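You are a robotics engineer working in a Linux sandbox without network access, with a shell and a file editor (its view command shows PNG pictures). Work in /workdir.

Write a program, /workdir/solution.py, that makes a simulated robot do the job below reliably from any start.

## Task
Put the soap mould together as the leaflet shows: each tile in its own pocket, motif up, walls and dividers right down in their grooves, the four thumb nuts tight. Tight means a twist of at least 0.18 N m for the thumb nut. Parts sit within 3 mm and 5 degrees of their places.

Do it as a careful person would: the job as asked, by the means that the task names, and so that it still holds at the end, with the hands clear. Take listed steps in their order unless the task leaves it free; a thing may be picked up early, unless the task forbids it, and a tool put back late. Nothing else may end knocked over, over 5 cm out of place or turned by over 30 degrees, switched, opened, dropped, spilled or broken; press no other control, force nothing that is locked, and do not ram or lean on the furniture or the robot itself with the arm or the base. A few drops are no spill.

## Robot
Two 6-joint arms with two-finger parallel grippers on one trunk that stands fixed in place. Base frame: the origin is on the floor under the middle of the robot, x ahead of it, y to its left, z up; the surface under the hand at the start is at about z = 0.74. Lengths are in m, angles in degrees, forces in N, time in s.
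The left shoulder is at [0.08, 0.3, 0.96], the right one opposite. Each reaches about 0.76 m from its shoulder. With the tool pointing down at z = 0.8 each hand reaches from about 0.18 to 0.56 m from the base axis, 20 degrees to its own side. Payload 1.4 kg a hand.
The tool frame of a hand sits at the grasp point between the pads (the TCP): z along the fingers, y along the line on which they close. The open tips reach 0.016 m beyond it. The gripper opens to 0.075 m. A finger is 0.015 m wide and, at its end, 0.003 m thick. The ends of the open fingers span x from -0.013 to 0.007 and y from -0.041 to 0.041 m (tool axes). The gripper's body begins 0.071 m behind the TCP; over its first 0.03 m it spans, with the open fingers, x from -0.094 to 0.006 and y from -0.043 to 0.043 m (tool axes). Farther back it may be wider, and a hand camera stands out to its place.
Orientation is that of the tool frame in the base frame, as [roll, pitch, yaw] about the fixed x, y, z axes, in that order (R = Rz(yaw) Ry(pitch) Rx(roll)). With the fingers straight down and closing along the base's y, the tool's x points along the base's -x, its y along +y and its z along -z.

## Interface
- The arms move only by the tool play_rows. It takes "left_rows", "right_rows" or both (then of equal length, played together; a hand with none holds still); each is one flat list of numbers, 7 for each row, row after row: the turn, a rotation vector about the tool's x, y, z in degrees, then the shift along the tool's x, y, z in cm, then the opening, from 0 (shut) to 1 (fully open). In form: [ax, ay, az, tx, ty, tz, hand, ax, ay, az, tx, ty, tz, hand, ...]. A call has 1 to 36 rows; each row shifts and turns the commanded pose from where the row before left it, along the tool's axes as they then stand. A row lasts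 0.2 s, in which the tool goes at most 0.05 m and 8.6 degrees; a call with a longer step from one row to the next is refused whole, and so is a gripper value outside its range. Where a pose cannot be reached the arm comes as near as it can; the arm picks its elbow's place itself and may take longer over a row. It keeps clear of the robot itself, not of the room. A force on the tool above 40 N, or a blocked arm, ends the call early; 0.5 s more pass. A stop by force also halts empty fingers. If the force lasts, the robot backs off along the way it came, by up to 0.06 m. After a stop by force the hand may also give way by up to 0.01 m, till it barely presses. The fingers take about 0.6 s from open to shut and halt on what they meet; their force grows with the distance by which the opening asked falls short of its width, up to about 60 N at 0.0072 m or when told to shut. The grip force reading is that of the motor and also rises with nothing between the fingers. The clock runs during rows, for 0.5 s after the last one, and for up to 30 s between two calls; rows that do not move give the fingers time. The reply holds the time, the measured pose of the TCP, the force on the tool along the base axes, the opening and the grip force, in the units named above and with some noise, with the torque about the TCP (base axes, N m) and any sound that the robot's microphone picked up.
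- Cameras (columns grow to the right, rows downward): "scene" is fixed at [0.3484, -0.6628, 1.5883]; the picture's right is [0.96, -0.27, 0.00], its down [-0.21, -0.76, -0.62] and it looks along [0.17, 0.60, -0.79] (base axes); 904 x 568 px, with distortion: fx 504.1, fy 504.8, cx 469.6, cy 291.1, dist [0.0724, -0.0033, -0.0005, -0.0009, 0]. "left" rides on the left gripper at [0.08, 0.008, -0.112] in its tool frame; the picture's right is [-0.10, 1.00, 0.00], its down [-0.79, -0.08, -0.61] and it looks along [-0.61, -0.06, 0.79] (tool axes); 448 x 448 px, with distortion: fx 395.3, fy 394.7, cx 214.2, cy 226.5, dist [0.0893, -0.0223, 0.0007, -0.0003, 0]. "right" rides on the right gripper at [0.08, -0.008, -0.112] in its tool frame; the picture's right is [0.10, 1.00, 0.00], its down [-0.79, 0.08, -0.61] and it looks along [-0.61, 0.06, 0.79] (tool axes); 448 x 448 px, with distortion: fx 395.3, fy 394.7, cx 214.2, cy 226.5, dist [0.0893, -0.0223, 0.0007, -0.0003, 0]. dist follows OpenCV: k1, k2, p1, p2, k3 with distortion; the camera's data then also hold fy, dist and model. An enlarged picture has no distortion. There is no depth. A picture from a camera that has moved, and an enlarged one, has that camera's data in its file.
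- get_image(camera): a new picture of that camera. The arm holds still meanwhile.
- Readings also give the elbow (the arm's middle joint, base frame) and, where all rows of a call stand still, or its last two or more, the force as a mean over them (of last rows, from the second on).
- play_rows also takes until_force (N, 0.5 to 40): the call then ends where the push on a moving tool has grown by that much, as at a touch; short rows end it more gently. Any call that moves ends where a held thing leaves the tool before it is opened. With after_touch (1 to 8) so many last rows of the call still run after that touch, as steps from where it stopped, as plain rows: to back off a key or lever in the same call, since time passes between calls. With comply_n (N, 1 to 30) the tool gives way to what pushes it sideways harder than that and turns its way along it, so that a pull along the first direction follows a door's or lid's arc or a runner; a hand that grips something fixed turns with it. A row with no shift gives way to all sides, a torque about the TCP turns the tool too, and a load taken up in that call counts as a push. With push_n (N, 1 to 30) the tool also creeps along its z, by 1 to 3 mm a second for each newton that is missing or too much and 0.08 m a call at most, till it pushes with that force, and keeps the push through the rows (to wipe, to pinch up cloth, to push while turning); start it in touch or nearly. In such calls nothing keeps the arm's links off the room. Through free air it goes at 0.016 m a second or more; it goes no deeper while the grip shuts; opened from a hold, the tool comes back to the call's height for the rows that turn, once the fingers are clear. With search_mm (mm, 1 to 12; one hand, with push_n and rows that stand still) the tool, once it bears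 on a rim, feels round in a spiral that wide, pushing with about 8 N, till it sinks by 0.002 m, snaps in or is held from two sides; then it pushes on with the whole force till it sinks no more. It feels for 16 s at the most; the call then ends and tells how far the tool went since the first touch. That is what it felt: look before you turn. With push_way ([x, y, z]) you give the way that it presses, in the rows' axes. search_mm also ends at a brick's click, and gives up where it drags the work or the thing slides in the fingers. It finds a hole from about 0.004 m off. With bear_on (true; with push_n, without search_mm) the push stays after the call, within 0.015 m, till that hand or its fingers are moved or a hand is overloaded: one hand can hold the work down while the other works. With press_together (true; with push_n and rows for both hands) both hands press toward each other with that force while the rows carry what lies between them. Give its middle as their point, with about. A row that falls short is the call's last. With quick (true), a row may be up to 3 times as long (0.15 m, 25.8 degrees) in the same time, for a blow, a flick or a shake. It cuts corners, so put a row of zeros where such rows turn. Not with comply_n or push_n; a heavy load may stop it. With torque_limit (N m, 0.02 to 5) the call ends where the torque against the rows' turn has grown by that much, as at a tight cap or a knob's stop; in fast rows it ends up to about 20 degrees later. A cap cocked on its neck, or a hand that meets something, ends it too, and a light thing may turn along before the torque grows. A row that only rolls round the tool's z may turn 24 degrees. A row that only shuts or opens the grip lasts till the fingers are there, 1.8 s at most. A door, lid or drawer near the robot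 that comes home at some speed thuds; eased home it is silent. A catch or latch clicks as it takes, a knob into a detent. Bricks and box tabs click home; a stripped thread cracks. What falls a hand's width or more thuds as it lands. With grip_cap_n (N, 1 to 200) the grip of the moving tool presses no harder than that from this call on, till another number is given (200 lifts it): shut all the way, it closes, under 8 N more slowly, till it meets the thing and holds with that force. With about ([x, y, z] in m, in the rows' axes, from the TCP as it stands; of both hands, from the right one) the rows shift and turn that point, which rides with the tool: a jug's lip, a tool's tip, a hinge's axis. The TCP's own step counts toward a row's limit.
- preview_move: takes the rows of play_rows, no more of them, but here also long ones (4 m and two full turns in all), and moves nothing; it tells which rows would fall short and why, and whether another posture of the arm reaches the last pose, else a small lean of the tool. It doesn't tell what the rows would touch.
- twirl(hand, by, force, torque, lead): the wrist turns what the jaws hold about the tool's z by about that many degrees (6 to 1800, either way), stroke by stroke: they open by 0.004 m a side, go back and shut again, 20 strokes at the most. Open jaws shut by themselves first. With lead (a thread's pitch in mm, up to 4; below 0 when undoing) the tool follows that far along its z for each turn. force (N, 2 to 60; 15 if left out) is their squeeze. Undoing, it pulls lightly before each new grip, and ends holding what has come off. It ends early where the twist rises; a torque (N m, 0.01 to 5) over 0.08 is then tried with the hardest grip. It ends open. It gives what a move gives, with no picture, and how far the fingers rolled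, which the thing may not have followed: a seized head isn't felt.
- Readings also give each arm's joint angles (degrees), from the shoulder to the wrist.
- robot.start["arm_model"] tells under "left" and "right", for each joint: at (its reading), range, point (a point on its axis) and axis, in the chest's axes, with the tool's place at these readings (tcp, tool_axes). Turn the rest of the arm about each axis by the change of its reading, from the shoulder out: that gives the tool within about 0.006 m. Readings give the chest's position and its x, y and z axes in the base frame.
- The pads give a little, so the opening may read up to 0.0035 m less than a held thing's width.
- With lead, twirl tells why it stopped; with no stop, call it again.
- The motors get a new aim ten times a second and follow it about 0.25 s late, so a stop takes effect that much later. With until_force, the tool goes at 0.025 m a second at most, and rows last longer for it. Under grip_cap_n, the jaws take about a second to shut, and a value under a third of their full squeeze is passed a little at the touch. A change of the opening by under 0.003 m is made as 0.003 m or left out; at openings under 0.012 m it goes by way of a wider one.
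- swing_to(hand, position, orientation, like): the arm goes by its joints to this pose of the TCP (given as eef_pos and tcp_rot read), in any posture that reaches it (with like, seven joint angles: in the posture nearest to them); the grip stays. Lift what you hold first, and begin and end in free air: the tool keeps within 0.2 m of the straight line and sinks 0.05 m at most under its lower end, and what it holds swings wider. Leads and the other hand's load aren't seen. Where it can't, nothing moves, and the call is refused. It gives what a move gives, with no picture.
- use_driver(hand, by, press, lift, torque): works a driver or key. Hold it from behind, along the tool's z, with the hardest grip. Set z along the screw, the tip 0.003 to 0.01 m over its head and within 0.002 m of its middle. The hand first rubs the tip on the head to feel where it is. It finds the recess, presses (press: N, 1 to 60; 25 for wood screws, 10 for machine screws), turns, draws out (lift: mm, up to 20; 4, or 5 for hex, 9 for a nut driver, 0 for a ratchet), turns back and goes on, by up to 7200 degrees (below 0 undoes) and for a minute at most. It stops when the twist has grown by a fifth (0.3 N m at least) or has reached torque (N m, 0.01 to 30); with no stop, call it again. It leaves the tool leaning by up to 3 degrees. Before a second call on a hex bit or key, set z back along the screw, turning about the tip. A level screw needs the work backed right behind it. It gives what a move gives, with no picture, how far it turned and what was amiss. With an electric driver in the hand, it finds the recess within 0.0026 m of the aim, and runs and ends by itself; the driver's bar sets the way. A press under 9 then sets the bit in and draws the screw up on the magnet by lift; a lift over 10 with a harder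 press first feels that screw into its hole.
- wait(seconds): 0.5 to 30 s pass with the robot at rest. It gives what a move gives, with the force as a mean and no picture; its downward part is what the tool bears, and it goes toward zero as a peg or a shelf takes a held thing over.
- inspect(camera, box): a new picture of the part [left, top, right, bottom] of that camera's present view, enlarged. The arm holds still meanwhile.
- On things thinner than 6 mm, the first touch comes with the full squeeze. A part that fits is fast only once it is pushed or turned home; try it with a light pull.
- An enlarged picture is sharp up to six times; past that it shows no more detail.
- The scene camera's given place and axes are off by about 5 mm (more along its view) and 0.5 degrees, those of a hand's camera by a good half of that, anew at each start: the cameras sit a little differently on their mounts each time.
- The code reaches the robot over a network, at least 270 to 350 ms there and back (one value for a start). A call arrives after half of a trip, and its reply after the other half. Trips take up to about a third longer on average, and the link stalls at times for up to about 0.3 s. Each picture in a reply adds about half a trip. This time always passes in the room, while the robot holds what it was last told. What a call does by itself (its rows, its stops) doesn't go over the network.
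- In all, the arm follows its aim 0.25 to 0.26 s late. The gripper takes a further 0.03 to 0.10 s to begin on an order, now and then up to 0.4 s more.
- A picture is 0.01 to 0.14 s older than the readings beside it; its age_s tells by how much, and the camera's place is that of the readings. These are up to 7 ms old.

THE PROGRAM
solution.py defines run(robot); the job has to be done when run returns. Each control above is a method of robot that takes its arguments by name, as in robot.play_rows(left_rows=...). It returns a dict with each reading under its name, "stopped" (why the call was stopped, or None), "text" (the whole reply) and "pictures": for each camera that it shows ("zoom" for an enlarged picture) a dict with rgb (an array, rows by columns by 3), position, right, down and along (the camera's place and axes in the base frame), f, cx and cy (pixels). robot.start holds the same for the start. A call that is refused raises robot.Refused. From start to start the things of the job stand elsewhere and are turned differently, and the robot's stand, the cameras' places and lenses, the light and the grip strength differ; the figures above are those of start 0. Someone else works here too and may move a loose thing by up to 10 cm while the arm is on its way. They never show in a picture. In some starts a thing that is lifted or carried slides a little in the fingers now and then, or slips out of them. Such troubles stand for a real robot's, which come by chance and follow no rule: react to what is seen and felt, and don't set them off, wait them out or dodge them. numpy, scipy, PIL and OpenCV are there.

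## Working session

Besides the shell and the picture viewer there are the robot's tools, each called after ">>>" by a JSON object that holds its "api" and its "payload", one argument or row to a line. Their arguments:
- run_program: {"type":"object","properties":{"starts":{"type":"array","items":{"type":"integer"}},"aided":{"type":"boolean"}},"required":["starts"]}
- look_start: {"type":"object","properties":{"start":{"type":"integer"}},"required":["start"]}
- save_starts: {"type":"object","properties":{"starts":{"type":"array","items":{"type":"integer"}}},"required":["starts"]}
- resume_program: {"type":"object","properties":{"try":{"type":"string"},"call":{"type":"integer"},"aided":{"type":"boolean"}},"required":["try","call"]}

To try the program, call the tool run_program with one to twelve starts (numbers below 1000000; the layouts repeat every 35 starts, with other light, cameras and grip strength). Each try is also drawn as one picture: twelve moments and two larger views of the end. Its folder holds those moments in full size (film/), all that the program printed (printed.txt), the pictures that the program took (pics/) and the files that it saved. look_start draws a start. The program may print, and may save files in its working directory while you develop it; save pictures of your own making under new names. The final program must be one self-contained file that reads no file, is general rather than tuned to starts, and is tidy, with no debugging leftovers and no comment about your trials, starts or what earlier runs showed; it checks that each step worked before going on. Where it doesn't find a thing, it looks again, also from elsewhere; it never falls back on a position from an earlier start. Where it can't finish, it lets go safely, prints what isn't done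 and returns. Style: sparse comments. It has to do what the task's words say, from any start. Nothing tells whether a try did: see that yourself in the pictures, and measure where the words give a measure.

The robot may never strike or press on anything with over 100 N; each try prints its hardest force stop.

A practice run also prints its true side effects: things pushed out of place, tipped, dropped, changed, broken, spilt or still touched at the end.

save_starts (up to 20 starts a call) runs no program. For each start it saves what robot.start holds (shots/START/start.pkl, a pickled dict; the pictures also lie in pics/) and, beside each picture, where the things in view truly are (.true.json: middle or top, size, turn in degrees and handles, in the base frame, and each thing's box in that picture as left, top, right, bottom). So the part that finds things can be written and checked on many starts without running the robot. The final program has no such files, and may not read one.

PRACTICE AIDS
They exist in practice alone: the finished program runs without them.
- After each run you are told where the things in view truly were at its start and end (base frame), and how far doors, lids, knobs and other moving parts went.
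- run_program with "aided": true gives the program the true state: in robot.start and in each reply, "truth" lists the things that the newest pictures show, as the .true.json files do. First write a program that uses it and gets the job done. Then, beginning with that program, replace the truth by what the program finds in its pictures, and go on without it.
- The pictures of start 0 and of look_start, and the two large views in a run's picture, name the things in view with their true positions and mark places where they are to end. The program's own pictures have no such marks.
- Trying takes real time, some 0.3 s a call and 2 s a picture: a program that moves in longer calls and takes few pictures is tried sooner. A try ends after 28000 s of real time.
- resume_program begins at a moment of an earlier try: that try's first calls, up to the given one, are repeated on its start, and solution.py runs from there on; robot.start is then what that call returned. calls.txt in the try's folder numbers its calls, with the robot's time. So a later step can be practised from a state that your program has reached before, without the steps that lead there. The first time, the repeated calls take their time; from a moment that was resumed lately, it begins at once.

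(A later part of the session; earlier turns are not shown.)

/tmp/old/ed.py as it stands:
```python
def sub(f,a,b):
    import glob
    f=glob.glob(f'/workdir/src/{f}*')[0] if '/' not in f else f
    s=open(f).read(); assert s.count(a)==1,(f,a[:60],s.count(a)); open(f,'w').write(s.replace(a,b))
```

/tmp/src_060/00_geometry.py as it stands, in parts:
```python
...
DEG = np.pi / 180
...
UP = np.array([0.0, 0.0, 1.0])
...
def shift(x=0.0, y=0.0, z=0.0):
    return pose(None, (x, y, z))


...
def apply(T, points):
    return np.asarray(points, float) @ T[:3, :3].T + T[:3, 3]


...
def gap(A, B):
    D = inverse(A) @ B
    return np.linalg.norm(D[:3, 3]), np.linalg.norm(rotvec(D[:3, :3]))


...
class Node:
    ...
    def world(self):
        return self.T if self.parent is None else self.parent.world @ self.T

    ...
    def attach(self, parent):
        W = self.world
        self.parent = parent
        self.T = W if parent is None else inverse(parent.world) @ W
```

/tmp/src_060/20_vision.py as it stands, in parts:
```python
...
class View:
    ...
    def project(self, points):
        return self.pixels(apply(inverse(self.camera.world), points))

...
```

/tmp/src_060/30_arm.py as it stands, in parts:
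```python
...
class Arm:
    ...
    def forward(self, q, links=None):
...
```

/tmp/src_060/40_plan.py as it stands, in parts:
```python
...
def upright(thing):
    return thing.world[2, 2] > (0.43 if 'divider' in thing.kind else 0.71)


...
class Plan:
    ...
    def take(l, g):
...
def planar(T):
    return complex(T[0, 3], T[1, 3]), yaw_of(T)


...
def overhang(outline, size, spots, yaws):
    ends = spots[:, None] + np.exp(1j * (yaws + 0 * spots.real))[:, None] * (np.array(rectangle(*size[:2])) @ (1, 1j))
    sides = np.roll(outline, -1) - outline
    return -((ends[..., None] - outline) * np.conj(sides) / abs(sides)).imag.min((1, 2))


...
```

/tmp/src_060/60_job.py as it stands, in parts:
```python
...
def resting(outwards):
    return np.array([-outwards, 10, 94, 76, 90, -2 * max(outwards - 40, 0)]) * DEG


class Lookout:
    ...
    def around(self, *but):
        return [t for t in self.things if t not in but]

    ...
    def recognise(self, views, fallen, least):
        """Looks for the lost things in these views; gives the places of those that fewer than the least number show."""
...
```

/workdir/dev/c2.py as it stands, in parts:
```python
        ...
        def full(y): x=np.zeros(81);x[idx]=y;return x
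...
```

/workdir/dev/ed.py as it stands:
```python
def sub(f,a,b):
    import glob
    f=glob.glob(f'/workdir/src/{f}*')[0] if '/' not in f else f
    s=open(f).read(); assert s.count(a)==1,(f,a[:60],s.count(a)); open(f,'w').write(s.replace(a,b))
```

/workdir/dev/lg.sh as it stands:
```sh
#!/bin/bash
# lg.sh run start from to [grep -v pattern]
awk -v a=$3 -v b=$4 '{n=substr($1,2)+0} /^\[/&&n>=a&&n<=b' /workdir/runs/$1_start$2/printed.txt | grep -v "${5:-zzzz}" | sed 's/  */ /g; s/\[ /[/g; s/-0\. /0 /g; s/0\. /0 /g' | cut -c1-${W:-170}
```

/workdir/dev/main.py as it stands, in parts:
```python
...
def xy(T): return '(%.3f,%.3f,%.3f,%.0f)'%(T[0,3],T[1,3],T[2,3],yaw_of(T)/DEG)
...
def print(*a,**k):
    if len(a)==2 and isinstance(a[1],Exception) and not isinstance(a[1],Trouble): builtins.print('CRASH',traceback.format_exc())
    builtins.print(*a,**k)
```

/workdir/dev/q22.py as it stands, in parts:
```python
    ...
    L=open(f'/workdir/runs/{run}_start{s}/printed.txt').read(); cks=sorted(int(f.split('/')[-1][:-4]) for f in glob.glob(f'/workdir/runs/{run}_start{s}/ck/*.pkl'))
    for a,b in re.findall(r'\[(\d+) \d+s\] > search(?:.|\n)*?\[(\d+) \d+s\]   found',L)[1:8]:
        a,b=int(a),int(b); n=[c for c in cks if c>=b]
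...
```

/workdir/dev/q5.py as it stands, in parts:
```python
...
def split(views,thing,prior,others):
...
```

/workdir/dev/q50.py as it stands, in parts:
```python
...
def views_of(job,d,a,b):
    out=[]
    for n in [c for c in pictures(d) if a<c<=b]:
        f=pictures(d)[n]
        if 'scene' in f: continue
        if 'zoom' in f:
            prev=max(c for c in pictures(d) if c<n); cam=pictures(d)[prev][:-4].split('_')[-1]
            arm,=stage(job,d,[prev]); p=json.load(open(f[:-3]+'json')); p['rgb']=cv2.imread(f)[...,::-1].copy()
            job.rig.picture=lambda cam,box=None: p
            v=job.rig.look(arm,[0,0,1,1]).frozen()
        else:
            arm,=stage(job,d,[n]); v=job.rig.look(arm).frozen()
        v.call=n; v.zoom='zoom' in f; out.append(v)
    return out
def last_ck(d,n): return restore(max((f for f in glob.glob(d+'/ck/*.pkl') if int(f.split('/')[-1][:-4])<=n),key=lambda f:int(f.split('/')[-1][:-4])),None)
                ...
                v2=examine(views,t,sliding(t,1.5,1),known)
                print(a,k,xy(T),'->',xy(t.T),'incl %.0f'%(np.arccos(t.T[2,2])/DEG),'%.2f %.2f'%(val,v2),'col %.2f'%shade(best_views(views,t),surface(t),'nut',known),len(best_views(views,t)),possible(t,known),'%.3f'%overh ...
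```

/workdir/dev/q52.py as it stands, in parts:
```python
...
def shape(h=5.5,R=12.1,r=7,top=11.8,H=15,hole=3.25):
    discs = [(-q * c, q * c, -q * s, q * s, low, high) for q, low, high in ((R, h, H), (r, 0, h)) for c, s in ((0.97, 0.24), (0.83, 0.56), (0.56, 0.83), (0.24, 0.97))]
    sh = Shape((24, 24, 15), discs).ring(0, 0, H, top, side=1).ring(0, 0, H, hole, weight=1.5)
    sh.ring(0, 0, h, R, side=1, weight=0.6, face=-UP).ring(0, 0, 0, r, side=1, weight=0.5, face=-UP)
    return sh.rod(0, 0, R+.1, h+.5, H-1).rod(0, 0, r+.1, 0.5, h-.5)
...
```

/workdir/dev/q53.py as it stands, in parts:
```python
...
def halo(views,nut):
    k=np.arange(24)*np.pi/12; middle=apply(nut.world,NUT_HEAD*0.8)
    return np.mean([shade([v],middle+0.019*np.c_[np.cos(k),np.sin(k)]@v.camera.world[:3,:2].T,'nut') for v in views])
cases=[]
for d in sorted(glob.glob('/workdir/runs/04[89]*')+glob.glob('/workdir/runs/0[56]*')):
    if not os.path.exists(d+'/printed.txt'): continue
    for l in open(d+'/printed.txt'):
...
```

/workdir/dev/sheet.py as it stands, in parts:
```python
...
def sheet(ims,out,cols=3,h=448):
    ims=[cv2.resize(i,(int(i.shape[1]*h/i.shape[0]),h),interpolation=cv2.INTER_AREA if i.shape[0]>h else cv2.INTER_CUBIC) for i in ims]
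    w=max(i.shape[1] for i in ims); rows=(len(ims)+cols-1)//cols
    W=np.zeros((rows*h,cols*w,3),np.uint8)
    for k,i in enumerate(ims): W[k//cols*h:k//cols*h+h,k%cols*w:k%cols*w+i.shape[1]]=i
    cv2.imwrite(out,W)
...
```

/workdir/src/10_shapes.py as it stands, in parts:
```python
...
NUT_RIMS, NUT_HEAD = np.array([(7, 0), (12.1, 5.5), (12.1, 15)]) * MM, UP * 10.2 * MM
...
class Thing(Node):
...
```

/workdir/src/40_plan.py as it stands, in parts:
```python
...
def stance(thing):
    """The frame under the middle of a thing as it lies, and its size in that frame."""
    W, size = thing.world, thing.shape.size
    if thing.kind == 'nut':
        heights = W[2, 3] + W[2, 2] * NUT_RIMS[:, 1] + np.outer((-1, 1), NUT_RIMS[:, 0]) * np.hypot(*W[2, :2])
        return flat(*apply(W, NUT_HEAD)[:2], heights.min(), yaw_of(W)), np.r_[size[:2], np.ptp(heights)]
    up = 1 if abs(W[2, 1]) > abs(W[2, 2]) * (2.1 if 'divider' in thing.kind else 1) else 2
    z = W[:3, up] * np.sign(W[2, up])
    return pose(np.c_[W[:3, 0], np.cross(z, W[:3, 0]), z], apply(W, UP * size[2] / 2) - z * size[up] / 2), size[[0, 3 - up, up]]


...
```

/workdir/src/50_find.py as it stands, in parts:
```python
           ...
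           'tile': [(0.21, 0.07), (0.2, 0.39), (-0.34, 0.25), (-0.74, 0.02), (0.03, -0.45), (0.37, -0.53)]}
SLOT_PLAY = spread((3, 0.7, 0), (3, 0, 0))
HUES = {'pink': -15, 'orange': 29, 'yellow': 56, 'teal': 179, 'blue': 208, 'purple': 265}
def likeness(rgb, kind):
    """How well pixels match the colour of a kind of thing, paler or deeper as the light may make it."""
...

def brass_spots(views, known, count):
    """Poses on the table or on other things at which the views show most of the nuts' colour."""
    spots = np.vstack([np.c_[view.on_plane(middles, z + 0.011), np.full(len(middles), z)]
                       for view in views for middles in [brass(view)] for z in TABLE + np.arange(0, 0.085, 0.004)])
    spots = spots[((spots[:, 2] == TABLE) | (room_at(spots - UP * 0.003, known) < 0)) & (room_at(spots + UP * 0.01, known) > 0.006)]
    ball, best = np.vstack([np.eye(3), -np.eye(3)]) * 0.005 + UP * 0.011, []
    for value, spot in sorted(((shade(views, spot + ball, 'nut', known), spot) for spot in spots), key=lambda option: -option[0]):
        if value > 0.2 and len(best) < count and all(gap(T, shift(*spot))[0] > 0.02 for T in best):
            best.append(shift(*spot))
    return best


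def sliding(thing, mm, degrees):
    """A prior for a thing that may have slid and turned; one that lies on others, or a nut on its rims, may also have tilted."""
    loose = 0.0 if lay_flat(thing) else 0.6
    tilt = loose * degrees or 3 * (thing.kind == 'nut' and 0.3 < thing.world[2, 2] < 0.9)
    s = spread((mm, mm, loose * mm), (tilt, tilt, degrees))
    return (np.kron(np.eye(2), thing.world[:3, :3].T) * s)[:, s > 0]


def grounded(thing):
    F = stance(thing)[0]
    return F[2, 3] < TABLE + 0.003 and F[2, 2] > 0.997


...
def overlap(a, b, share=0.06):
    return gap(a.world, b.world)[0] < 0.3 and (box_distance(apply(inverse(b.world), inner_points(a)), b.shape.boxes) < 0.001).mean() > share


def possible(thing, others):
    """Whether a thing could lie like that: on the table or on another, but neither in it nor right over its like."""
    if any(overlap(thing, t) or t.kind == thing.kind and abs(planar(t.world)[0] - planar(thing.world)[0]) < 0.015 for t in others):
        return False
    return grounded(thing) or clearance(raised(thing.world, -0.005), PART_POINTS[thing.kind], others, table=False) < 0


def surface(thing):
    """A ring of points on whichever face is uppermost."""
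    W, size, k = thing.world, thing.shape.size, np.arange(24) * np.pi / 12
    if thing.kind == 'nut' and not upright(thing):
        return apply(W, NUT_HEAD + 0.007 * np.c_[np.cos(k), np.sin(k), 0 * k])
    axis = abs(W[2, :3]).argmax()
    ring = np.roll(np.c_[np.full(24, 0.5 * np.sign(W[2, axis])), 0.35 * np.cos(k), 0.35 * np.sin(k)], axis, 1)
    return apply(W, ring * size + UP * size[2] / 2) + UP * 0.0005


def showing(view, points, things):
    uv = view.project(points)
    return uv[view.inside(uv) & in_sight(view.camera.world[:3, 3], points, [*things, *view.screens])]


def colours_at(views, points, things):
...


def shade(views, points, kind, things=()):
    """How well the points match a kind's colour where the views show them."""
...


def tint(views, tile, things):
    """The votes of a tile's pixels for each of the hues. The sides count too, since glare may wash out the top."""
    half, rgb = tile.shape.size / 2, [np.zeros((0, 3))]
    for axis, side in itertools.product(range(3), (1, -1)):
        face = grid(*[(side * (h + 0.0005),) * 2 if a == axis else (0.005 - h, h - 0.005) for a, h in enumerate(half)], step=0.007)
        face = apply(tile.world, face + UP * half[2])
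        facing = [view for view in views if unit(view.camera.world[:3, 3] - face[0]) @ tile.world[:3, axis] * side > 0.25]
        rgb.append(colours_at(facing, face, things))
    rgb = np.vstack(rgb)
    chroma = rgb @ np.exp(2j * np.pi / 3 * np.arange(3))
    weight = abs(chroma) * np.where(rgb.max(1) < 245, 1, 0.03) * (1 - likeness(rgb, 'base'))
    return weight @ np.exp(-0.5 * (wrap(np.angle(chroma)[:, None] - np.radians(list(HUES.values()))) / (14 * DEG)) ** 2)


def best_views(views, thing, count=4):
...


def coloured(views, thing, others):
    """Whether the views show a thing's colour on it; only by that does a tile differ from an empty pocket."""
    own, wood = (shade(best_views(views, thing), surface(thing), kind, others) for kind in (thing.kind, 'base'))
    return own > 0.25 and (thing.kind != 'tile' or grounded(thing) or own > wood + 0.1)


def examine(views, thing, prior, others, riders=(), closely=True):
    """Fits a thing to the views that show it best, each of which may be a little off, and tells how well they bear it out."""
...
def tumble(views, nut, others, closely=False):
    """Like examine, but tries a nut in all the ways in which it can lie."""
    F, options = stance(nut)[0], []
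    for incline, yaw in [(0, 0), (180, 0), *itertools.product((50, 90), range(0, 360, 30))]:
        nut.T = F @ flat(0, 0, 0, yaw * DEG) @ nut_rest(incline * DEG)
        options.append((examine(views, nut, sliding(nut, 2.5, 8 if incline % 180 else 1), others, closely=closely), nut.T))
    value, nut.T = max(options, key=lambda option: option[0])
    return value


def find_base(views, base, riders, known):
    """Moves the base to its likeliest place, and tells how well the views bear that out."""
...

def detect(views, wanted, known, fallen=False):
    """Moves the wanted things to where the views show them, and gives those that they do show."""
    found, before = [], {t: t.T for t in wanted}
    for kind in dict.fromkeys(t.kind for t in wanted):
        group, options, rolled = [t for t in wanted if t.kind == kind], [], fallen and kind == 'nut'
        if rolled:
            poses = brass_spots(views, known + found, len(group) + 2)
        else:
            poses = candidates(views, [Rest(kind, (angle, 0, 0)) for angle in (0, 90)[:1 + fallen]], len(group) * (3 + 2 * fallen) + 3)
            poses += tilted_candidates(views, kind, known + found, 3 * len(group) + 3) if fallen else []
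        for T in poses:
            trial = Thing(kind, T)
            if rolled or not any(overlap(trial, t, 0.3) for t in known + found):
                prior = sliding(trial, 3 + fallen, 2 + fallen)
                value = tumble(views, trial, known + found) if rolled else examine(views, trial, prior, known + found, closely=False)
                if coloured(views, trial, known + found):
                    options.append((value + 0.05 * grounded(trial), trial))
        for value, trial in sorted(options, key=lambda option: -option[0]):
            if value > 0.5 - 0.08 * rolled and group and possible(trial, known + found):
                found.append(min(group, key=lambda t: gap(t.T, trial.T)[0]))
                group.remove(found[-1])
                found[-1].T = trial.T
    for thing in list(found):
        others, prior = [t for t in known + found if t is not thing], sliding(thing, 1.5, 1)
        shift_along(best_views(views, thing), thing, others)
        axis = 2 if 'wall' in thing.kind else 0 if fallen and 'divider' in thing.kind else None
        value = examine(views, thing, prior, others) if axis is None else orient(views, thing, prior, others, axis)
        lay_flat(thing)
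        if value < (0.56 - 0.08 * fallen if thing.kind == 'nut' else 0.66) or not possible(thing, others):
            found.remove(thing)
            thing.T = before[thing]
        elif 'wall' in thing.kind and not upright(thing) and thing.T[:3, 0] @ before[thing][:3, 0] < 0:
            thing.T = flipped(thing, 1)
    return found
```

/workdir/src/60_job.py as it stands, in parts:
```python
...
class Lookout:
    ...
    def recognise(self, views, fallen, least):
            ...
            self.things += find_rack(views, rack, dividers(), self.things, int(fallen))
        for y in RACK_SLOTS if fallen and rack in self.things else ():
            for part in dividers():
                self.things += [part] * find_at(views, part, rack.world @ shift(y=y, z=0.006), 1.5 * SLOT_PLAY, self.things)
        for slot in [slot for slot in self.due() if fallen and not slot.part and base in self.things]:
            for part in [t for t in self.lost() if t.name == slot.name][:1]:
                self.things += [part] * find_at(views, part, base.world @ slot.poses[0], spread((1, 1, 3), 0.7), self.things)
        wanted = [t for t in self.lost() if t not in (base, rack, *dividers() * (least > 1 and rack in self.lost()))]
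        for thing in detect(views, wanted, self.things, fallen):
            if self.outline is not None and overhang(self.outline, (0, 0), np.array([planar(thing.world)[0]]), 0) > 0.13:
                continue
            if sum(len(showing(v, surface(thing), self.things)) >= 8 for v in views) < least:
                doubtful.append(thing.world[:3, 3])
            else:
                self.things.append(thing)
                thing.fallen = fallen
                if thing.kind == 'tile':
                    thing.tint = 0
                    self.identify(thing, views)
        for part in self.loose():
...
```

View /workdir/pics/s.png

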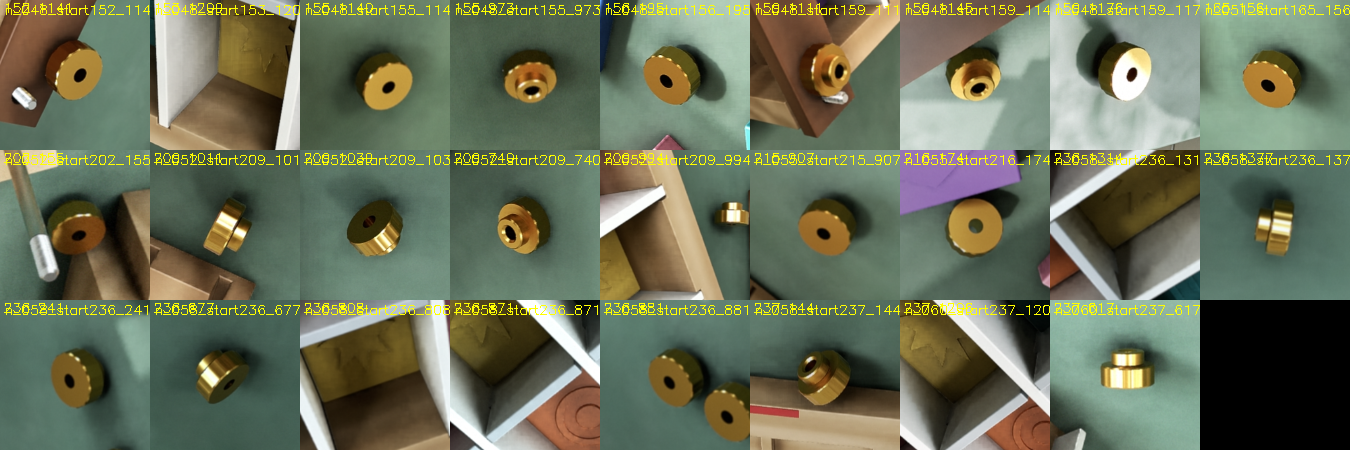

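```bash
cd /workdir && PYTHONPATH=dev python - <<'E'
from ed import sub
sub('50','''    ball, best = np.vstack([np.eye(3), -np.eye(3)]) * 0.005 + UP * 0.011, []
    for value, spot in sorted(((shade(views, spot + ball, 'nut', known), spot) for spot in spots), key=lambda option: -option[0]):
        if value > 0.2 and len(best) < count and all(gap(T, shift(*spot))[0] > 0.02 for T in best):
            best.append(shift(*spot))
    return best''','''    for nut in [t for t in known if t.kind == 'nut']:
        spots = spots[np.linalg.norm(spots[:, :2] - nut.world[:2, 3], axis=1) > 0.015]
    ball, best = np.vstack([np.eye(3), -np.eye(3)]) * 0.005 + UP * 0.011, []
    found = [(value - halo(views, spot + UP * 0.011, known), spot) for spot in spots if (value := shade(views, spot + ball, 'nut', known)) > 0.2]
    for value, spot in sorted(found, key=lambda option: -option[0]):
        if value > 0.15 and len(best) < count and all(gap(T, shift(*spot))[0] > 0.02 for T in best):
            best.append(shift(*spot))
    return best''')
sub('50','''    """Poses on the table or on other things at which the views show most of the nuts' colour."""''','''    """Poses on the table or on other things at which the nuts' colour stands out most in the views."""''')
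sub('50','''def tint(views, tile, things):''','''def halo(views, middle, things):
    """How much of the nuts' colour the views show round this point, beyond the size of a nut."""
    rgb = [colours_at([view], middle + 0.019 * CIRCLE @ view.camera.world[:3, :2].T, ()) for view in views if len(showing(view, middle[None], things))]
    return np.r_[0, likeness(np.vstack([np.zeros((0, 3))] + rgb), 'nut')].mean()


def tint(views, tile, things):''')
sub('50','''    W, size, k = thing.world, thing.shape.size, np.arange(24) * np.pi / 12
    if thing.kind == 'nut' and not upright(thing):
        return apply(W, NUT_HEAD + 0.007 * np.c_[np.cos(k), np.sin(k), 0 * k])
    axis = abs(W[2, :3]).argmax()
    ring = np.roll(np.c_[np.full(24, 0.5 * np.sign(W[2, axis])), 0.35 * np.cos(k), 0.35 * np.sin(k)], axis, 1)''','''    W, size = thing.world, thing.shape.size
    if thing.kind == 'nut' and not upright(thing):
        return apply(W, NUT_HEAD + 0.007 * CIRCLE @ np.eye(2, 3))
    axis = abs(W[2, :3]).argmax()
    ring = np.roll(np.c_[np.full(24, 0.5 * np.sign(W[2, axis])), 0.35 * CIRCLE], axis, 1)''')
sub('50','''SLOT_PLAY = ''','''CIRCLE = np.array([(np.cos(k), np.sin(k)) for k in np.arange(24) * np.pi / 12])
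SLOT_PLAY = ''')
sub('50','''    """Like examine, but tries a nut in all the ways in which it can lie."""''','''    """Like examine, but tries a nut in all the ways in which it can lie, and distrusts one amid its own colour."""''')
sub('50','''    value, nut.T = max(options, key=lambda option: option[0])
    return value


def find_base''','''    value, nut.T = max(options, key=lambda option: option[0])
    return value - halo(best_views(views, nut), apply(nut.world, NUT_HEAD), others)


def find_base''')
sub('50','value > 0.5 - 0.08 * rolled and','value > 0.5 - 0.14 * rolled and')
sub('50','(0.56 - 0.08 * fallen if','(0.56 - 0.13 * fallen if')
E
cat > dev/q54.py <<'E'
from q50 import *
cases=[]
for d in sorted(glob.glob('/workdir/runs/04[89]*')+glob.glob('/workdir/runs/0[56]*')):
    if not os.path.exists(d+'/printed.txt'): continue
    L=open(d+'/printed.txt').read().split('\n')
    for i,l in enumerate(L):
        m=re.match(r'\[(\d+) \d+s\] > lose nut\(([-\d.]+),([-\d.]+),([-\d.]+)',l)
        if m:
            s=next((x for x in L[i:i+6] if '> search' in x),None); f=next((x for x in L[i:i+14] if '  found' in x),None)
            if s and f: cases.append((d,int(s[1:].split()[0]),int(f[1:].split()[0]),tuple(map(float,m.groups()[1:])),f.split('found')[1]))
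for d,a,b,p,f in cases[int(sys.argv[1])::3]:
    try:
        job=last_ck(d,a); V=views_of(job,d,a,b)
        for arm in job.rig.arms: arm.held=None
        nuts=[t for t in job.parts if t.kind=='nut']
        nut=next((t for t in nuts if t not in job.things or t.parent not in (None,job.base)),None) or min(nuts,key=lambda t:gap(t.world,shift(*p))[0])
        job.things=job.around(nut); nut.attach(None); nut.T=shift(*p); job.lost=lambda: [nut]*(nut not in job.things); t0=time.time()
        for turn_,k in enumerate((3,6,10,16,22)):
            if k>len(V)+1: break
            job.recognise(V[:k][-20:],True,2 if turn_<3 else 1)
            if nut in job.things: break
        print(d[14:],a,b,len(V),'was',f,'| now',k,xy(nut.T) if nut in job.things else None,'%.0fs'%(time.time()-t0),flush=True)
    except Exception as e: print(d,a,'ERR',repr(e))
E
cd dev; for i in 0 1 2; do OMP_NUM_THREADS=1 timeout 550 python q54.py $i > /tmp/q54_$i.txt 2>&1 & done; wait; sort /tmp/q54_?.txt | cut -c1-200
```

```text
048_start152 1135 1141 3 was  nut(0.538,-0.074,0.823,-0) LOST [] | now 6 None 2s
048_start153 1161 1209 22 was  nut(0.431,0.039,0.780,-177) LOST [] | now 3 (0.825,-0.203,0.752,10) 4s
048_start153 687 740 22 was  LOST ['nut'] | now 22 None 28s
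048_start155 1134 1140 3 was  nut(0.572,0.149,0.740,-0) LOST [] | now 3 (0.574,0.149,0.740,-0) 3s
048_start155 965 973 3 was  nut(0.672,0.100,0.755,0) LOST [] | now 3 (0.672,0.100,0.755,0) 3s
048_start156 112 133 10 was  nut(0.320,-0.166,0.740,0) LOST [] | now 3 (0.319,-0.166,0.740,0) 5s
048_start156 112 133 10 was  nut(0.320,-0.166,0.740,0) LOST [] | now 3 (0.319,-0.166,0.740,0) 5s
048_start159 1103 1111 3 was  nut(0.535,-0.112,0.833,-0) LOST [] | now 3 (0.535,-0.111,0.835,-0) 3s
048_start159 1139 1145 3 was  nut(0.419,-0.224,0.740,-0) LOST [] | now 3 (0.420,-0.226,0.755,0) 3s
048_start159 1170 1176 3 was  nut(0.390,-0.290,0.740,0) LOST [] | now 3 (0.390,-0.290,0.740,0) 2s
051_start165 131 143 6 was  nut(0.538,-0.462,0.740,-0) LOST [] | now 3 (0.540,-0.409,0.740,-0) 5s
051_start165 78 85 3 was  nut(0.382,-0.049,0.745,-121) LOST [] | now 3 (0.383,-0.048,0.746,-121) 3s
052_start202 129 143 6 was  nut(0.348,0.170,0.740,0) long wall(0.335,0.286,0.740,-98) long wall(0.367,0.302,0.740,76) LOST [] | now 3 (0.319,0.075,0.740,-0) 5s
052_start205 956 1008 22 was  LOST ['nut'] | now 22 None 41s
052_start209 1004 1011 3 was  nut(0.475,0.223,0.752,45) LOST [] | now 3 (0.490,0.212,0.752,-129) 1s
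052_start209 1033 1039 3 was  nut(0.444,0.299,0.752,4) LOST [] | now 3 (0.445,0.299,0.752,3) 4s
052_start209 732 740 3 was  nut(0.395,0.186,0.755,-0) LOST [] | now 3 (0.394,0.186,0.755,-0) 3s
052_start209 988 994 3 was  nut(0.421,0.092,0.825,174) LOST [] | now 3 (0.473,0.219,0.752,52) 2s
055_start215 899 907 3 was  nut(0.438,0.154,0.740,0) LOST [] | now 3 (0.439,0.154,0.740,0) 2s
055_start216 139 145 3 was  nut(0.300,-0.421,0.745,-173) LOST [] | now 3 (0.426,-0.563,0.740,-0) 2s
058_start230 846 853 3 was  nut(0.541,-0.088,0.825,-87) LOST [] | now 3 (0.442,-0.043,0.820,92) 3s
058_start236 1323 1377 22 was  nut(0.569,0.393,0.752,-137) LOST [] | now 22 None 28s
058_start236 235 241 3 was  nut(0.483,-0.254,0.740,-0) LOST [] | now 3 (0.483,-0.254,0.740,-0) 2s
058_start236 671 677 3 was  nut(0.573,-0.402,0.745,144) LOST [] | now 3 (0.574,-0.402,0.746,145) 1s
058_start236 709 762 22 was  LOST ['nut'] | now 22 (0.572,0.398,0.752,-127) 31s
058_start236 771 808 16 was  nut(0.501,-0.247,0.740,-0) nut(0.489,-0.005,0.774,89) LOST [] | now 3 (0.502,-0.247,0.740,-0) 1s
058_start236 817 871 22 was  nut(0.456,-0.003,0.780,-91) LOST [] | now 16 (0.841,-0.026,0.745,91) 10s
058_start236 894 949 22 was  LOST ['nut'] | now 3 (0.422,-0.046,0.820,179) 2s
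058_start237 87 95 3 was  nut(0.488,0.063,0.752,168) LOST [] | now 3 (0.487,0.064,0.752,167) 2s
060_start237 1158 1206 22 was  nut(0.459,-0.001,0.780,92) LOST [] | now 3 (0.523,0.427,0.747,94) 2s
060_start237 137 153 6 was  nut(0.472,0.074,0.745,143) LOST [] | now 6 (0.471,0.075,0.747,140) 5s
060_start237 170 203 16 was  nut(0.521,-0.109,0.772,165) LOST [] | now 3 (0.429,0.449,0.740,0) 4s
060_start237 209 263 22 was  LOST ['nut'] | now 22 None 24s
```

```bash
cd /workdir/dev && cat > q55.py <<'E'
from q50 import *
ims=[]
for d,a,b,p,ks in (('048_start152',1135,1141,(.526,-.096,.826),(3,)),('058_start230',846,853,(.546,-.083,.826),(3,)),('058_start236',894,949,(.428,.001,.78),(3,)),('058_start236',1323,1377,(.456,-.01,.775),(22,)),('052_start209',1004,1011,(.418,.088,.817),(3,))):
    d='/workdir/runs/'+d; job=last_ck(d,a); V=views_of(job,d,a,b)
    nuts=[t for t in job.parts if t.kind=='nut']
    nut=next((t for t in nuts if t not in job.things or t.parent not in (None,job.base)),None) or min(nuts,key=lambda t:gap(t.world,shift(*p))[0])
    known=job.around(nut); print(d,a,[xy(t.world) for t in nuts if t in known],xy(nut.world))
    for k in ks:
        views=V[:k][-20:]
        for T in brass_spots(views,known,3):
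            t=Thing('nut',T); val=tumble(views,t,known); B=best_views(views,t)
            v2=examine(views,t,sliding(t,1.5,1),known)
            print('  ',k,xy(T),'->',xy(t.T),'incl %.0f'%(np.arccos(np.clip(t.T[2,2],-1,1))/DEG),'%.2f %.2f'%(val,v2),'col %.2f halo %.2f'%(shade(B,surface(t),'nut',known),halo(B,apply(t.world,NUT_HEAD),known)),[len(showing(v,surface(t),known)) for v in B],possible(t,known))
            for v in B[:3]+[None]*(3-len(B[:3])):
                if v is None: ims.append(np.zeros((130,130,3),np.uint8)); continue
                r=int(v.f[0]*0.035/gap(v.camera.world,t.world)[0]); im=cv2.resize(cv2.getRectSubPix(v.rgb[...,::-1].copy(),(2*r,2*r),tuple(v.project(apply(t.world,NUT_HEAD)))),(130,130)); cv2.putText(im,f'{d[-3:]} {a} {t.T[0,3]:.3f}',(3,12),0,.45,(0,255,255)); ims.append(im)
sheet(ims,'/workdir/pics/s.png',9,130)
E
python q55.py
```

```text
/workdir/runs/048_start152 1135 ['(0.314,0.064,0.820,3)', '(0.521,0.075,0.820,23)', '(0.322,-0.103,0.820,3)'] (0.530,-0.092,0.826,-37)
   3 (0.430,0.002,0.768,0) -> (0.429,0.005,0.768,-0) incl 0 -0.01 0.34 col 0.87 halo 0.35 [18] True
   3 (0.414,0.040,0.768,0) -> (0.419,0.047,0.780,-30) incl 90 0.39 0.34 col 0.71 halo 0.00 [9] True
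/workdir/runs/058_start230 846 ['(0.531,0.119,0.820,-48)', '(0.407,0.377,0.740,14)', '(0.444,-0.247,0.740,11)'] (0.539,-0.089,0.826,32)
   3 (0.516,0.016,0.768,0) -> (0.509,0.020,0.781,92) incl 86 -0.18 0.37 col 0.92 halo 0.53 [24, 24, 24] True
   3 (0.450,0.046,0.812,0) -> (0.448,0.057,0.818,0) incl 49 0.53 0.52 col 0.30 halo 0.00 [3] True
   3 (0.454,-0.044,0.808,0) -> (0.442,-0.043,0.820,92) incl 96 0.46 0.50 col 0.13 halo 0.04 [24, 24, 19] True
/workdir/runs/058_start236 894 ['(0.572,-0.402,0.745,142)', '(0.499,-0.245,0.740,-0)', '(0.509,-0.216,0.740,-42)'] (0.456,-0.003,0.780,-91)
   3 (0.428,0.022,0.808,0) -> (0.424,0.039,0.820,-1) incl 100 0.56 0.62 col 0.00 halo 0.05 [24, 24] True
   3 (0.423,-0.034,0.808,0) -> (0.422,-0.046,0.820,179) incl 90 0.50 0.56 col 0.31 halo 0.05 [24, 24] True
/workdir/runs/058_start236 1323 ['(0.353,0.102,0.820,149)', '(0.520,0.098,0.820,-11)', '(0.515,-0.110,0.820,-51)'] (0.447,-0.012,0.774,89)
   22 (0.570,0.401,0.740,0) -> (0.573,0.396,0.752,-130) incl 90 0.49 0.46 col 0.56 halo 0.01 [24, 24] True
   22 (1.355,0.017,0.740,0) -> (1.360,0.026,0.752,-30) incl 90 0.61 0.61 col 0.77 halo 0.00 [6] True
   22 (0.985,0.008,0.740,0) -> (0.977,0.006,0.746,120) incl 50 0.27 0.33 col 0.33 halo 0.07 [24] True
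/workdir/runs/052_start209 1004 ['(0.333,0.120,0.820,-7)', '(0.313,-0.045,0.820,-7)', '(0.520,-0.069,0.820,-7)'] (0.421,0.092,0.825,174)
   3 (0.481,0.222,0.740,0) -> (0.490,0.213,0.752,-129) incl 90 0.43 0.51 col 0.66 halo 0.04 [24, 24] True
   3 (0.688,0.062,0.740,0) -> (0.682,0.062,0.746,88) incl 51 0.36 0.28 col 0.31 halo 0.01 [24] True
```

View /workdir/pics/s.png

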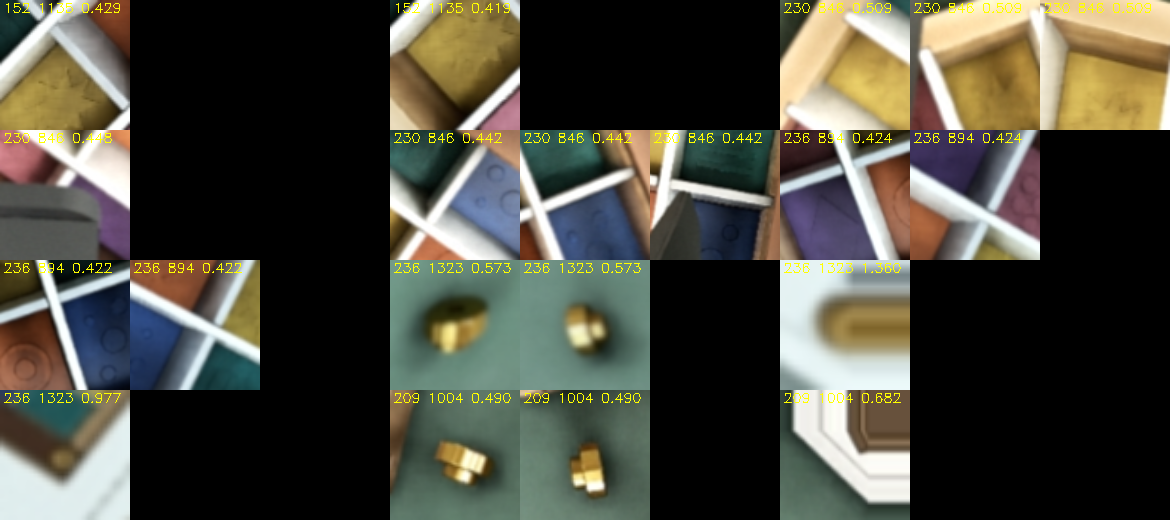

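```bash
cd /workdir && grep -n 'def overhang' -A8 src/40_plan.py && PYTHONPATH=dev python - <<'E'
from ed import sub
sub('50','def brass_spots(views, known, count):','def brass_spots(views, known, outline, count):')
sub('50','''    for nut in [t for t in known if t.kind == 'nut']:
        spots =''','''    spots = spots[near_table(outline, spots)]
    for nut in [t for t in known if t.kind == 'nut']:
        spots =''')
sub('50','''def brass_spots(''','''def near_table(outline, points):
    return np.full(len(points), True) if outline is None else overhang(outline, (0, 0), points[:, :2] @ (1, 1j), 0) <= 0.13


def brass_spots(''')
sub('50','def detect(views, wanted, known, fallen=False):','def detect(views, wanted, known, outline, fallen):')
sub('50','brass_spots(views, known + found, len(group) + 2)','brass_spots(views, known + found, outline, len(group) + 2)')
sub('50','''            if rolled or not any(overlap(trial, t, 0.3) for t in known + found):''','''            if rolled or near_table(outline, T[None, :3, 3])[0] and not any(overlap(trial, t, 0.3) for t in known + found):''')
sub('50','''    return own > 0.25 and (thing.kind != 'tile' or grounded(thing) or own > wood + 0.1)''','''    return own > 0.25 and (grounded(thing) or own > {'tile': wood + 0.1, 'nut': 0.4}.get(thing.kind, 0))''')
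sub('60','''        for thing in detect(views, wanted, self.things, fallen):
            if self.outline is not None and overhang(self.outline, (0, 0), np.array([planar(thing.world)[0]]), 0) > 0.13:
                continue
''','''        for thing in detect(views, wanted, self.things, self.outline, fallen):
''')
s=open('dev/q50.py').read()
s=s.replace("    out=[]\n","    out=[]\n    for arm in job.rig.arms: arm.held=None; arm.q=resting(40); arm.fix=np.eye(4); arm.take(arm.forward(arm.q))\n")
s=s.replace("        v.call=n;","        arm.q=resting(40); arm.take(arm.forward(arm.q)); v.call=n;")
open('dev/q50.py','w').write(s)
E
cd dev; for i in 0 1 2; do OMP_NUM_THREADS=1 timeout 550 python q54.py $i > /tmp/q54_$i.txt 2>&1 & done; wait; sort /tmp/q54_?.txt | cut -c1-200
```

```text
463:def overhang(outline, size, spots, yaws):
464-    ends = spots[:, None] + np.exp(1j * (yaws + 0 * spots.real))[:, None] * (np.array(rectangle(*size[:2])) @ (1, 1j))
465-    sides = np.roll(outline, -1) - outline
466-    return -((ends[..., None] - outline) * np.conj(sides) / abs(sides)).imag.min((1, 2))
467-
468-
469-def awkwardness(arms, kind, spots, yaws, limit=0.48):
470-    """How hard it is to reach a part at these places: the tool can lean out along the part, but not across it."""
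471-    out = np.array([spots - complex(*arm.foot[:2]) for arm in arms])
048_start152 1135 1141 3 was  nut(0.538,-0.074,0.823,-0) LOST [] | now 3 (0.537,-0.074,0.822,-0) 3s
048_start153 1161 1209 22 was  nut(0.431,0.039,0.780,-177) LOST [] | now 3 (0.825,-0.203,0.752,10) 4s
048_start153 687 740 22 was  LOST ['nut'] | now 22 None 32s
048_start155 1134 1140 3 was  nut(0.572,0.149,0.740,-0) LOST [] | now 3 (0.574,0.149,0.740,-0) 3s
048_start155 965 973 3 was  nut(0.672,0.100,0.755,0) LOST [] | now 3 (0.672,0.100,0.755,0) 4s
048_start156 112 133 10 was  nut(0.320,-0.166,0.740,0) LOST [] | now 3 (0.319,-0.166,0.740,0) 3s
048_start156 112 133 10 was  nut(0.320,-0.166,0.740,0) LOST [] | now 3 (0.319,-0.166,0.740,0) 4s
048_start159 1103 1111 3 was  nut(0.535,-0.112,0.833,-0) LOST [] | now 3 (0.535,-0.111,0.835,-0) 3s
048_start159 1139 1145 3 was  nut(0.419,-0.224,0.740,-0) LOST [] | now 3 (0.420,-0.226,0.755,0) 3s
048_start159 1170 1176 3 was  nut(0.390,-0.290,0.740,0) LOST [] | now 3 (0.390,-0.290,0.740,0) 1s
051_start165 131 143 6 was  nut(0.538,-0.462,0.740,-0) LOST [] | now 3 (0.540,-0.409,0.740,-0) 3s
051_start165 78 85 3 was  nut(0.382,-0.049,0.745,-121) LOST [] | now 3 (0.383,-0.048,0.746,-122) 4s
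052_start202 129 143 6 was  nut(0.348,0.170,0.740,0) long wall(0.335,0.286,0.740,-98) long wall(0.367,0.302,0.740,76) LOST [] | now 3 (0.319,0.075,0.740,-0) 5s
052_start205 956 1008 22 was  LOST ['nut'] | now 22 None 42s
052_start209 1004 1011 3 was  nut(0.475,0.223,0.752,45) LOST [] | now 3 (0.472,0.221,0.752,51) 1s
052_start209 1033 1039 3 was  nut(0.444,0.299,0.752,4) LOST [] | now 3 (0.445,0.299,0.752,3) 3s
052_start209 732 740 3 was  nut(0.395,0.186,0.755,-0) LOST [] | now 3 (0.394,0.186,0.755,-0) 3s
052_start209 988 994 3 was  nut(0.421,0.092,0.825,174) LOST [] | now 3 (0.473,0.219,0.752,52) 3s
055_start215 899 907 3 was  nut(0.438,0.154,0.740,0) LOST [] | now 3 (0.439,0.154,0.740,0) 3s
055_start216 139 145 3 was  nut(0.300,-0.421,0.745,-173) LOST [] | now 3 (0.426,-0.563,0.740,-0) 2s
058_start230 846 853 3 was  nut(0.541,-0.088,0.825,-87) LOST [] | now 6 None 4s
058_start236 1323 1377 22 was  nut(0.569,0.393,0.752,-137) LOST [] | now 22 (0.573,0.396,0.752,-131) 28s
058_start236 235 241 3 was  nut(0.483,-0.254,0.740,-0) LOST [] | now 3 (0.483,-0.254,0.740,-0) 2s
058_start236 671 677 3 was  nut(0.573,-0.402,0.745,144) LOST [] | now 3 (0.574,-0.403,0.746,144) 1s
058_start236 709 762 22 was  LOST ['nut'] | now 22 (0.571,0.396,0.752,-132) 36s
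058_start236 771 808 16 was  nut(0.501,-0.247,0.740,-0) nut(0.489,-0.005,0.774,89) LOST [] | now 3 (0.502,-0.246,0.740,-0) 2s
058_start236 817 871 22 was  nut(0.456,-0.003,0.780,-91) LOST [] | now 16 (0.850,0.027,0.752,172) 10s
058_start236 894 949 22 was  LOST ['nut'] | now 22 None 22s
058_start237 87 95 3 was  nut(0.488,0.063,0.752,168) LOST [] | now 3 (0.487,0.064,0.752,167) 2s
060_start237 1158 1206 22 was  nut(0.459,-0.001,0.780,92) LOST [] | now 3 (0.523,0.426,0.747,94) 2s
060_start237 137 153 6 was  nut(0.472,0.074,0.745,143) LOST [] | now 3 (0.471,0.075,0.747,139) 2s
060_start237 170 203 16 was  nut(0.521,-0.109,0.772,165) LOST [] | now 3 (0.429,0.449,0.740,0) 4s
060_start237 209 263 22 was  LOST ['nut'] | now 22 None 23s
```

```bash
cd /workdir/dev && W=170 bash lg.sh 058 230 830 862 2>/dev/null | head -30 || true; grep -n -E '^\[8[3-6][0-9] ' ../runs/058_start230/printed.txt | cut -c1-170 | head -24; sed -i "s/^for d,a,b,p,ks in .*/for d,a,b,p,ks in (('058_start230',846,853,(.546,-.083,.826),(3,)),):/; s/brass_spots(views,known,3)/brass_spots(views,known,job.outline,3)/" q55.py && python q55.py
```

```text
[832 1705s] fit watch 0.72/715 nut 0.62/87 [0.3 -0.1 -0.2 0 -0.1 0 ]|base 0.86/14 [0.4 -0.1 0 0 0 0 ] [0 0.4 0.1 -0.2 0 0.1] [0.2 -0.4 0.1 0.1 0 -0.1]
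[832 1705s] misfit [1.1 -0.4 0.4 0.1 -0.1 0.2] xy 1.1 z 0.4..0.4
[833 1708s] misfit [0.6 0.2 -0.8 0.2 -0.2 0.2] xy 0.6 z -0.8..-0.8
[836 1710s] fit watch 0.72/731 base 0.93/10 [-0.6 0.2 0 0 0 0.1] [0.7 -0.7 0.9 0.1 0 0 ] [-0.7 0 -0.3 0 0 -0.1]
[836 1710s] misfit [0.4 -0.5 -0.7 -3.8 1.1 0 ] xy 0.5 z -0.7..-0.7
[836 1710s] > tighten slot nut
[839 1715s] fit follow_nut 0.60/887 base 0.78/44 [-3.9 6. 0 0 0 0.5] [1.1 0.3 2.2 -0.1 0.5 0 ]
[841 1721s] twist True 12 [-0.01, -0.08, 0.01] w 23.7 12.8
[843 1724s] fit follow_nut 0.60/783 base 0.82/54 [-0.5 0 0 0 0 0.3] [0.7 0 1.6 -0.1 -0.2 0 ]
[845 1730s] twist True 12 [0.02, -0.05, 0.02] w 0.0 0.0
[845 1730s] > lose nut(0.546,-0.083,0.826,33)
[845 1730s] !! in tighten the nut is not on its stud
[845 1730s] > recover
[846 1731s] > search
[853 1743s] found nut(0.541,-0.088,0.825,-87) LOST []
[853 1743s] misfit [0.7 0.1 -1.8 0.9 0.4 1. ] xy 0.7 z -1.8..-1.8
[853 1743s] > tighten slot nut
[856 1748s] fit follow_nut 0.59/794 base 0.33/19 [-2.6 3.4 0 0 0 0.6] [1.3 0.2 2. 0 -0.1 0 ]
[860 1756s] twist True 12 [-0.08, -0.02, 0.05] w 23.7 14.0
[862 1759s] fit follow_nut 0.59/780 base 0.39/24 [1.7 0.3 0 0 0 0.1] [0.1 0 0.4 -0.3 -0.1 0.2]
429:[832 1705s]  fit watch 0.72/715 nut 0.62/87 [ 0.3 -0.1 -0.2 -0.  -0.1  0. ]|base 0.86/14 [ 0.4 -0.1  0.   0.   0.   0. ] [ 0.   0.4  0.1 -0.2  0.   0.1] [ 0.2 -0.4  0
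430:[832 1705s]    misfit [ 1.1 -0.4  0.4  0.1 -0.1  0.2] xy 1.1 z 0.4..0.4
431:[833 1708s]    misfit [ 0.6  0.2 -0.8  0.2 -0.2  0.2] xy 0.6 z -0.8..-0.8
432:[836 1710s]  fit watch 0.72/731 base 0.93/10 [-0.6  0.2  0.   0.   0.   0.1] [ 0.7 -0.7  0.9  0.1  0.  -0. ] [-0.7  0.  -0.3 -0.  -0.  -0.1]
433:[836 1710s]    misfit [ 0.4 -0.5 -0.7 -3.8  1.1 -0. ] xy 0.5 z -0.7..-0.7
434:[836 1710s] > tighten slot nut
435:[839 1715s]  fit follow_nut 0.60/887 base 0.78/44 [-3.9  6.   0.   0.   0.   0.5] [ 1.1  0.3  2.2 -0.1  0.5 -0. ]
436:[841 1721s]   twist True 12 [-0.01, -0.08, 0.01] w 23.7 12.8
437:[843 1724s]  fit follow_nut 0.60/783 base 0.82/54 [-0.5  0.   0.   0.   0.   0.3] [ 0.7  0.   1.6 -0.1 -0.2  0. ]
438:[845 1730s]   twist True 12 [0.02, -0.05, 0.02] w 0.0 0.0
439:[845 1730s] > lose nut(0.546,-0.083,0.826,33)
440:[845 1730s] !! in tighten the nut is not on its stud
442:[845 1730s] > recover
443:[846 1731s] > search
444:[853 1743s]   found nut(0.541,-0.088,0.825,-87) LOST []
445:[853 1743s]    misfit [ 0.7  0.1 -1.8  0.9  0.4  1. ] xy 0.7 z -1.8..-1.8
446:[853 1743s] > tighten slot nut
447:[856 1748s]  fit follow_nut 0.59/794 base 0.33/19 [-2.6  3.4  0.   0.   0.   0.6] [ 1.3  0.2  2.  -0.  -0.1 -0. ]
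448:[860 1756s]   twist True 12 [-0.08, -0.02, 0.05] w 23.7 14.0
449:[862 1759s]  fit follow_nut 0.59/780 base 0.39/24 [1.7 0.3 0.  0.  0.  0.1] [ 0.1  0.   0.4 -0.3 -0.1  0.2]
450:[865 1766s]   twist True 12 [0.02, 0.04, 0.06] w 23.9 11.2
451:[867 1769s]  fit follow_nut 0.60/770 base 0.52/24 [ 1.2 -1.5  0.   0.   0.   0. ] [-0.5 -0.1 -0.8  0.1 -0.1 -0.1]
452:[869 1776s]   twist True 12 [0.08, -0.03, 0.02] w 24.2 7.6
/workdir/runs/058_start230 846 ['(0.531,0.119,0.820,-48)', '(0.407,0.377,0.740,14)', '(0.444,-0.247,0.740,11)'] (0.539,-0.089,0.826,32)
   3 (0.516,0.016,0.768,0) -> (0.509,0.020,0.781,91) incl 86 -0.31 0.33 col 0.93 halo 0.60 [24, 24, 24] True
   3 (0.454,-0.044,0.808,0) -> (0.442,-0.043,0.820,92) incl 96 0.48 0.48 col 0.16 halo 0.04 [24, 24, 24] False
   3 (0.375,-0.044,0.812,0) -> (0.367,-0.044,0.824,92) incl 103 0.48 0.60 col 0.37 halo 0.11 [24] True
```

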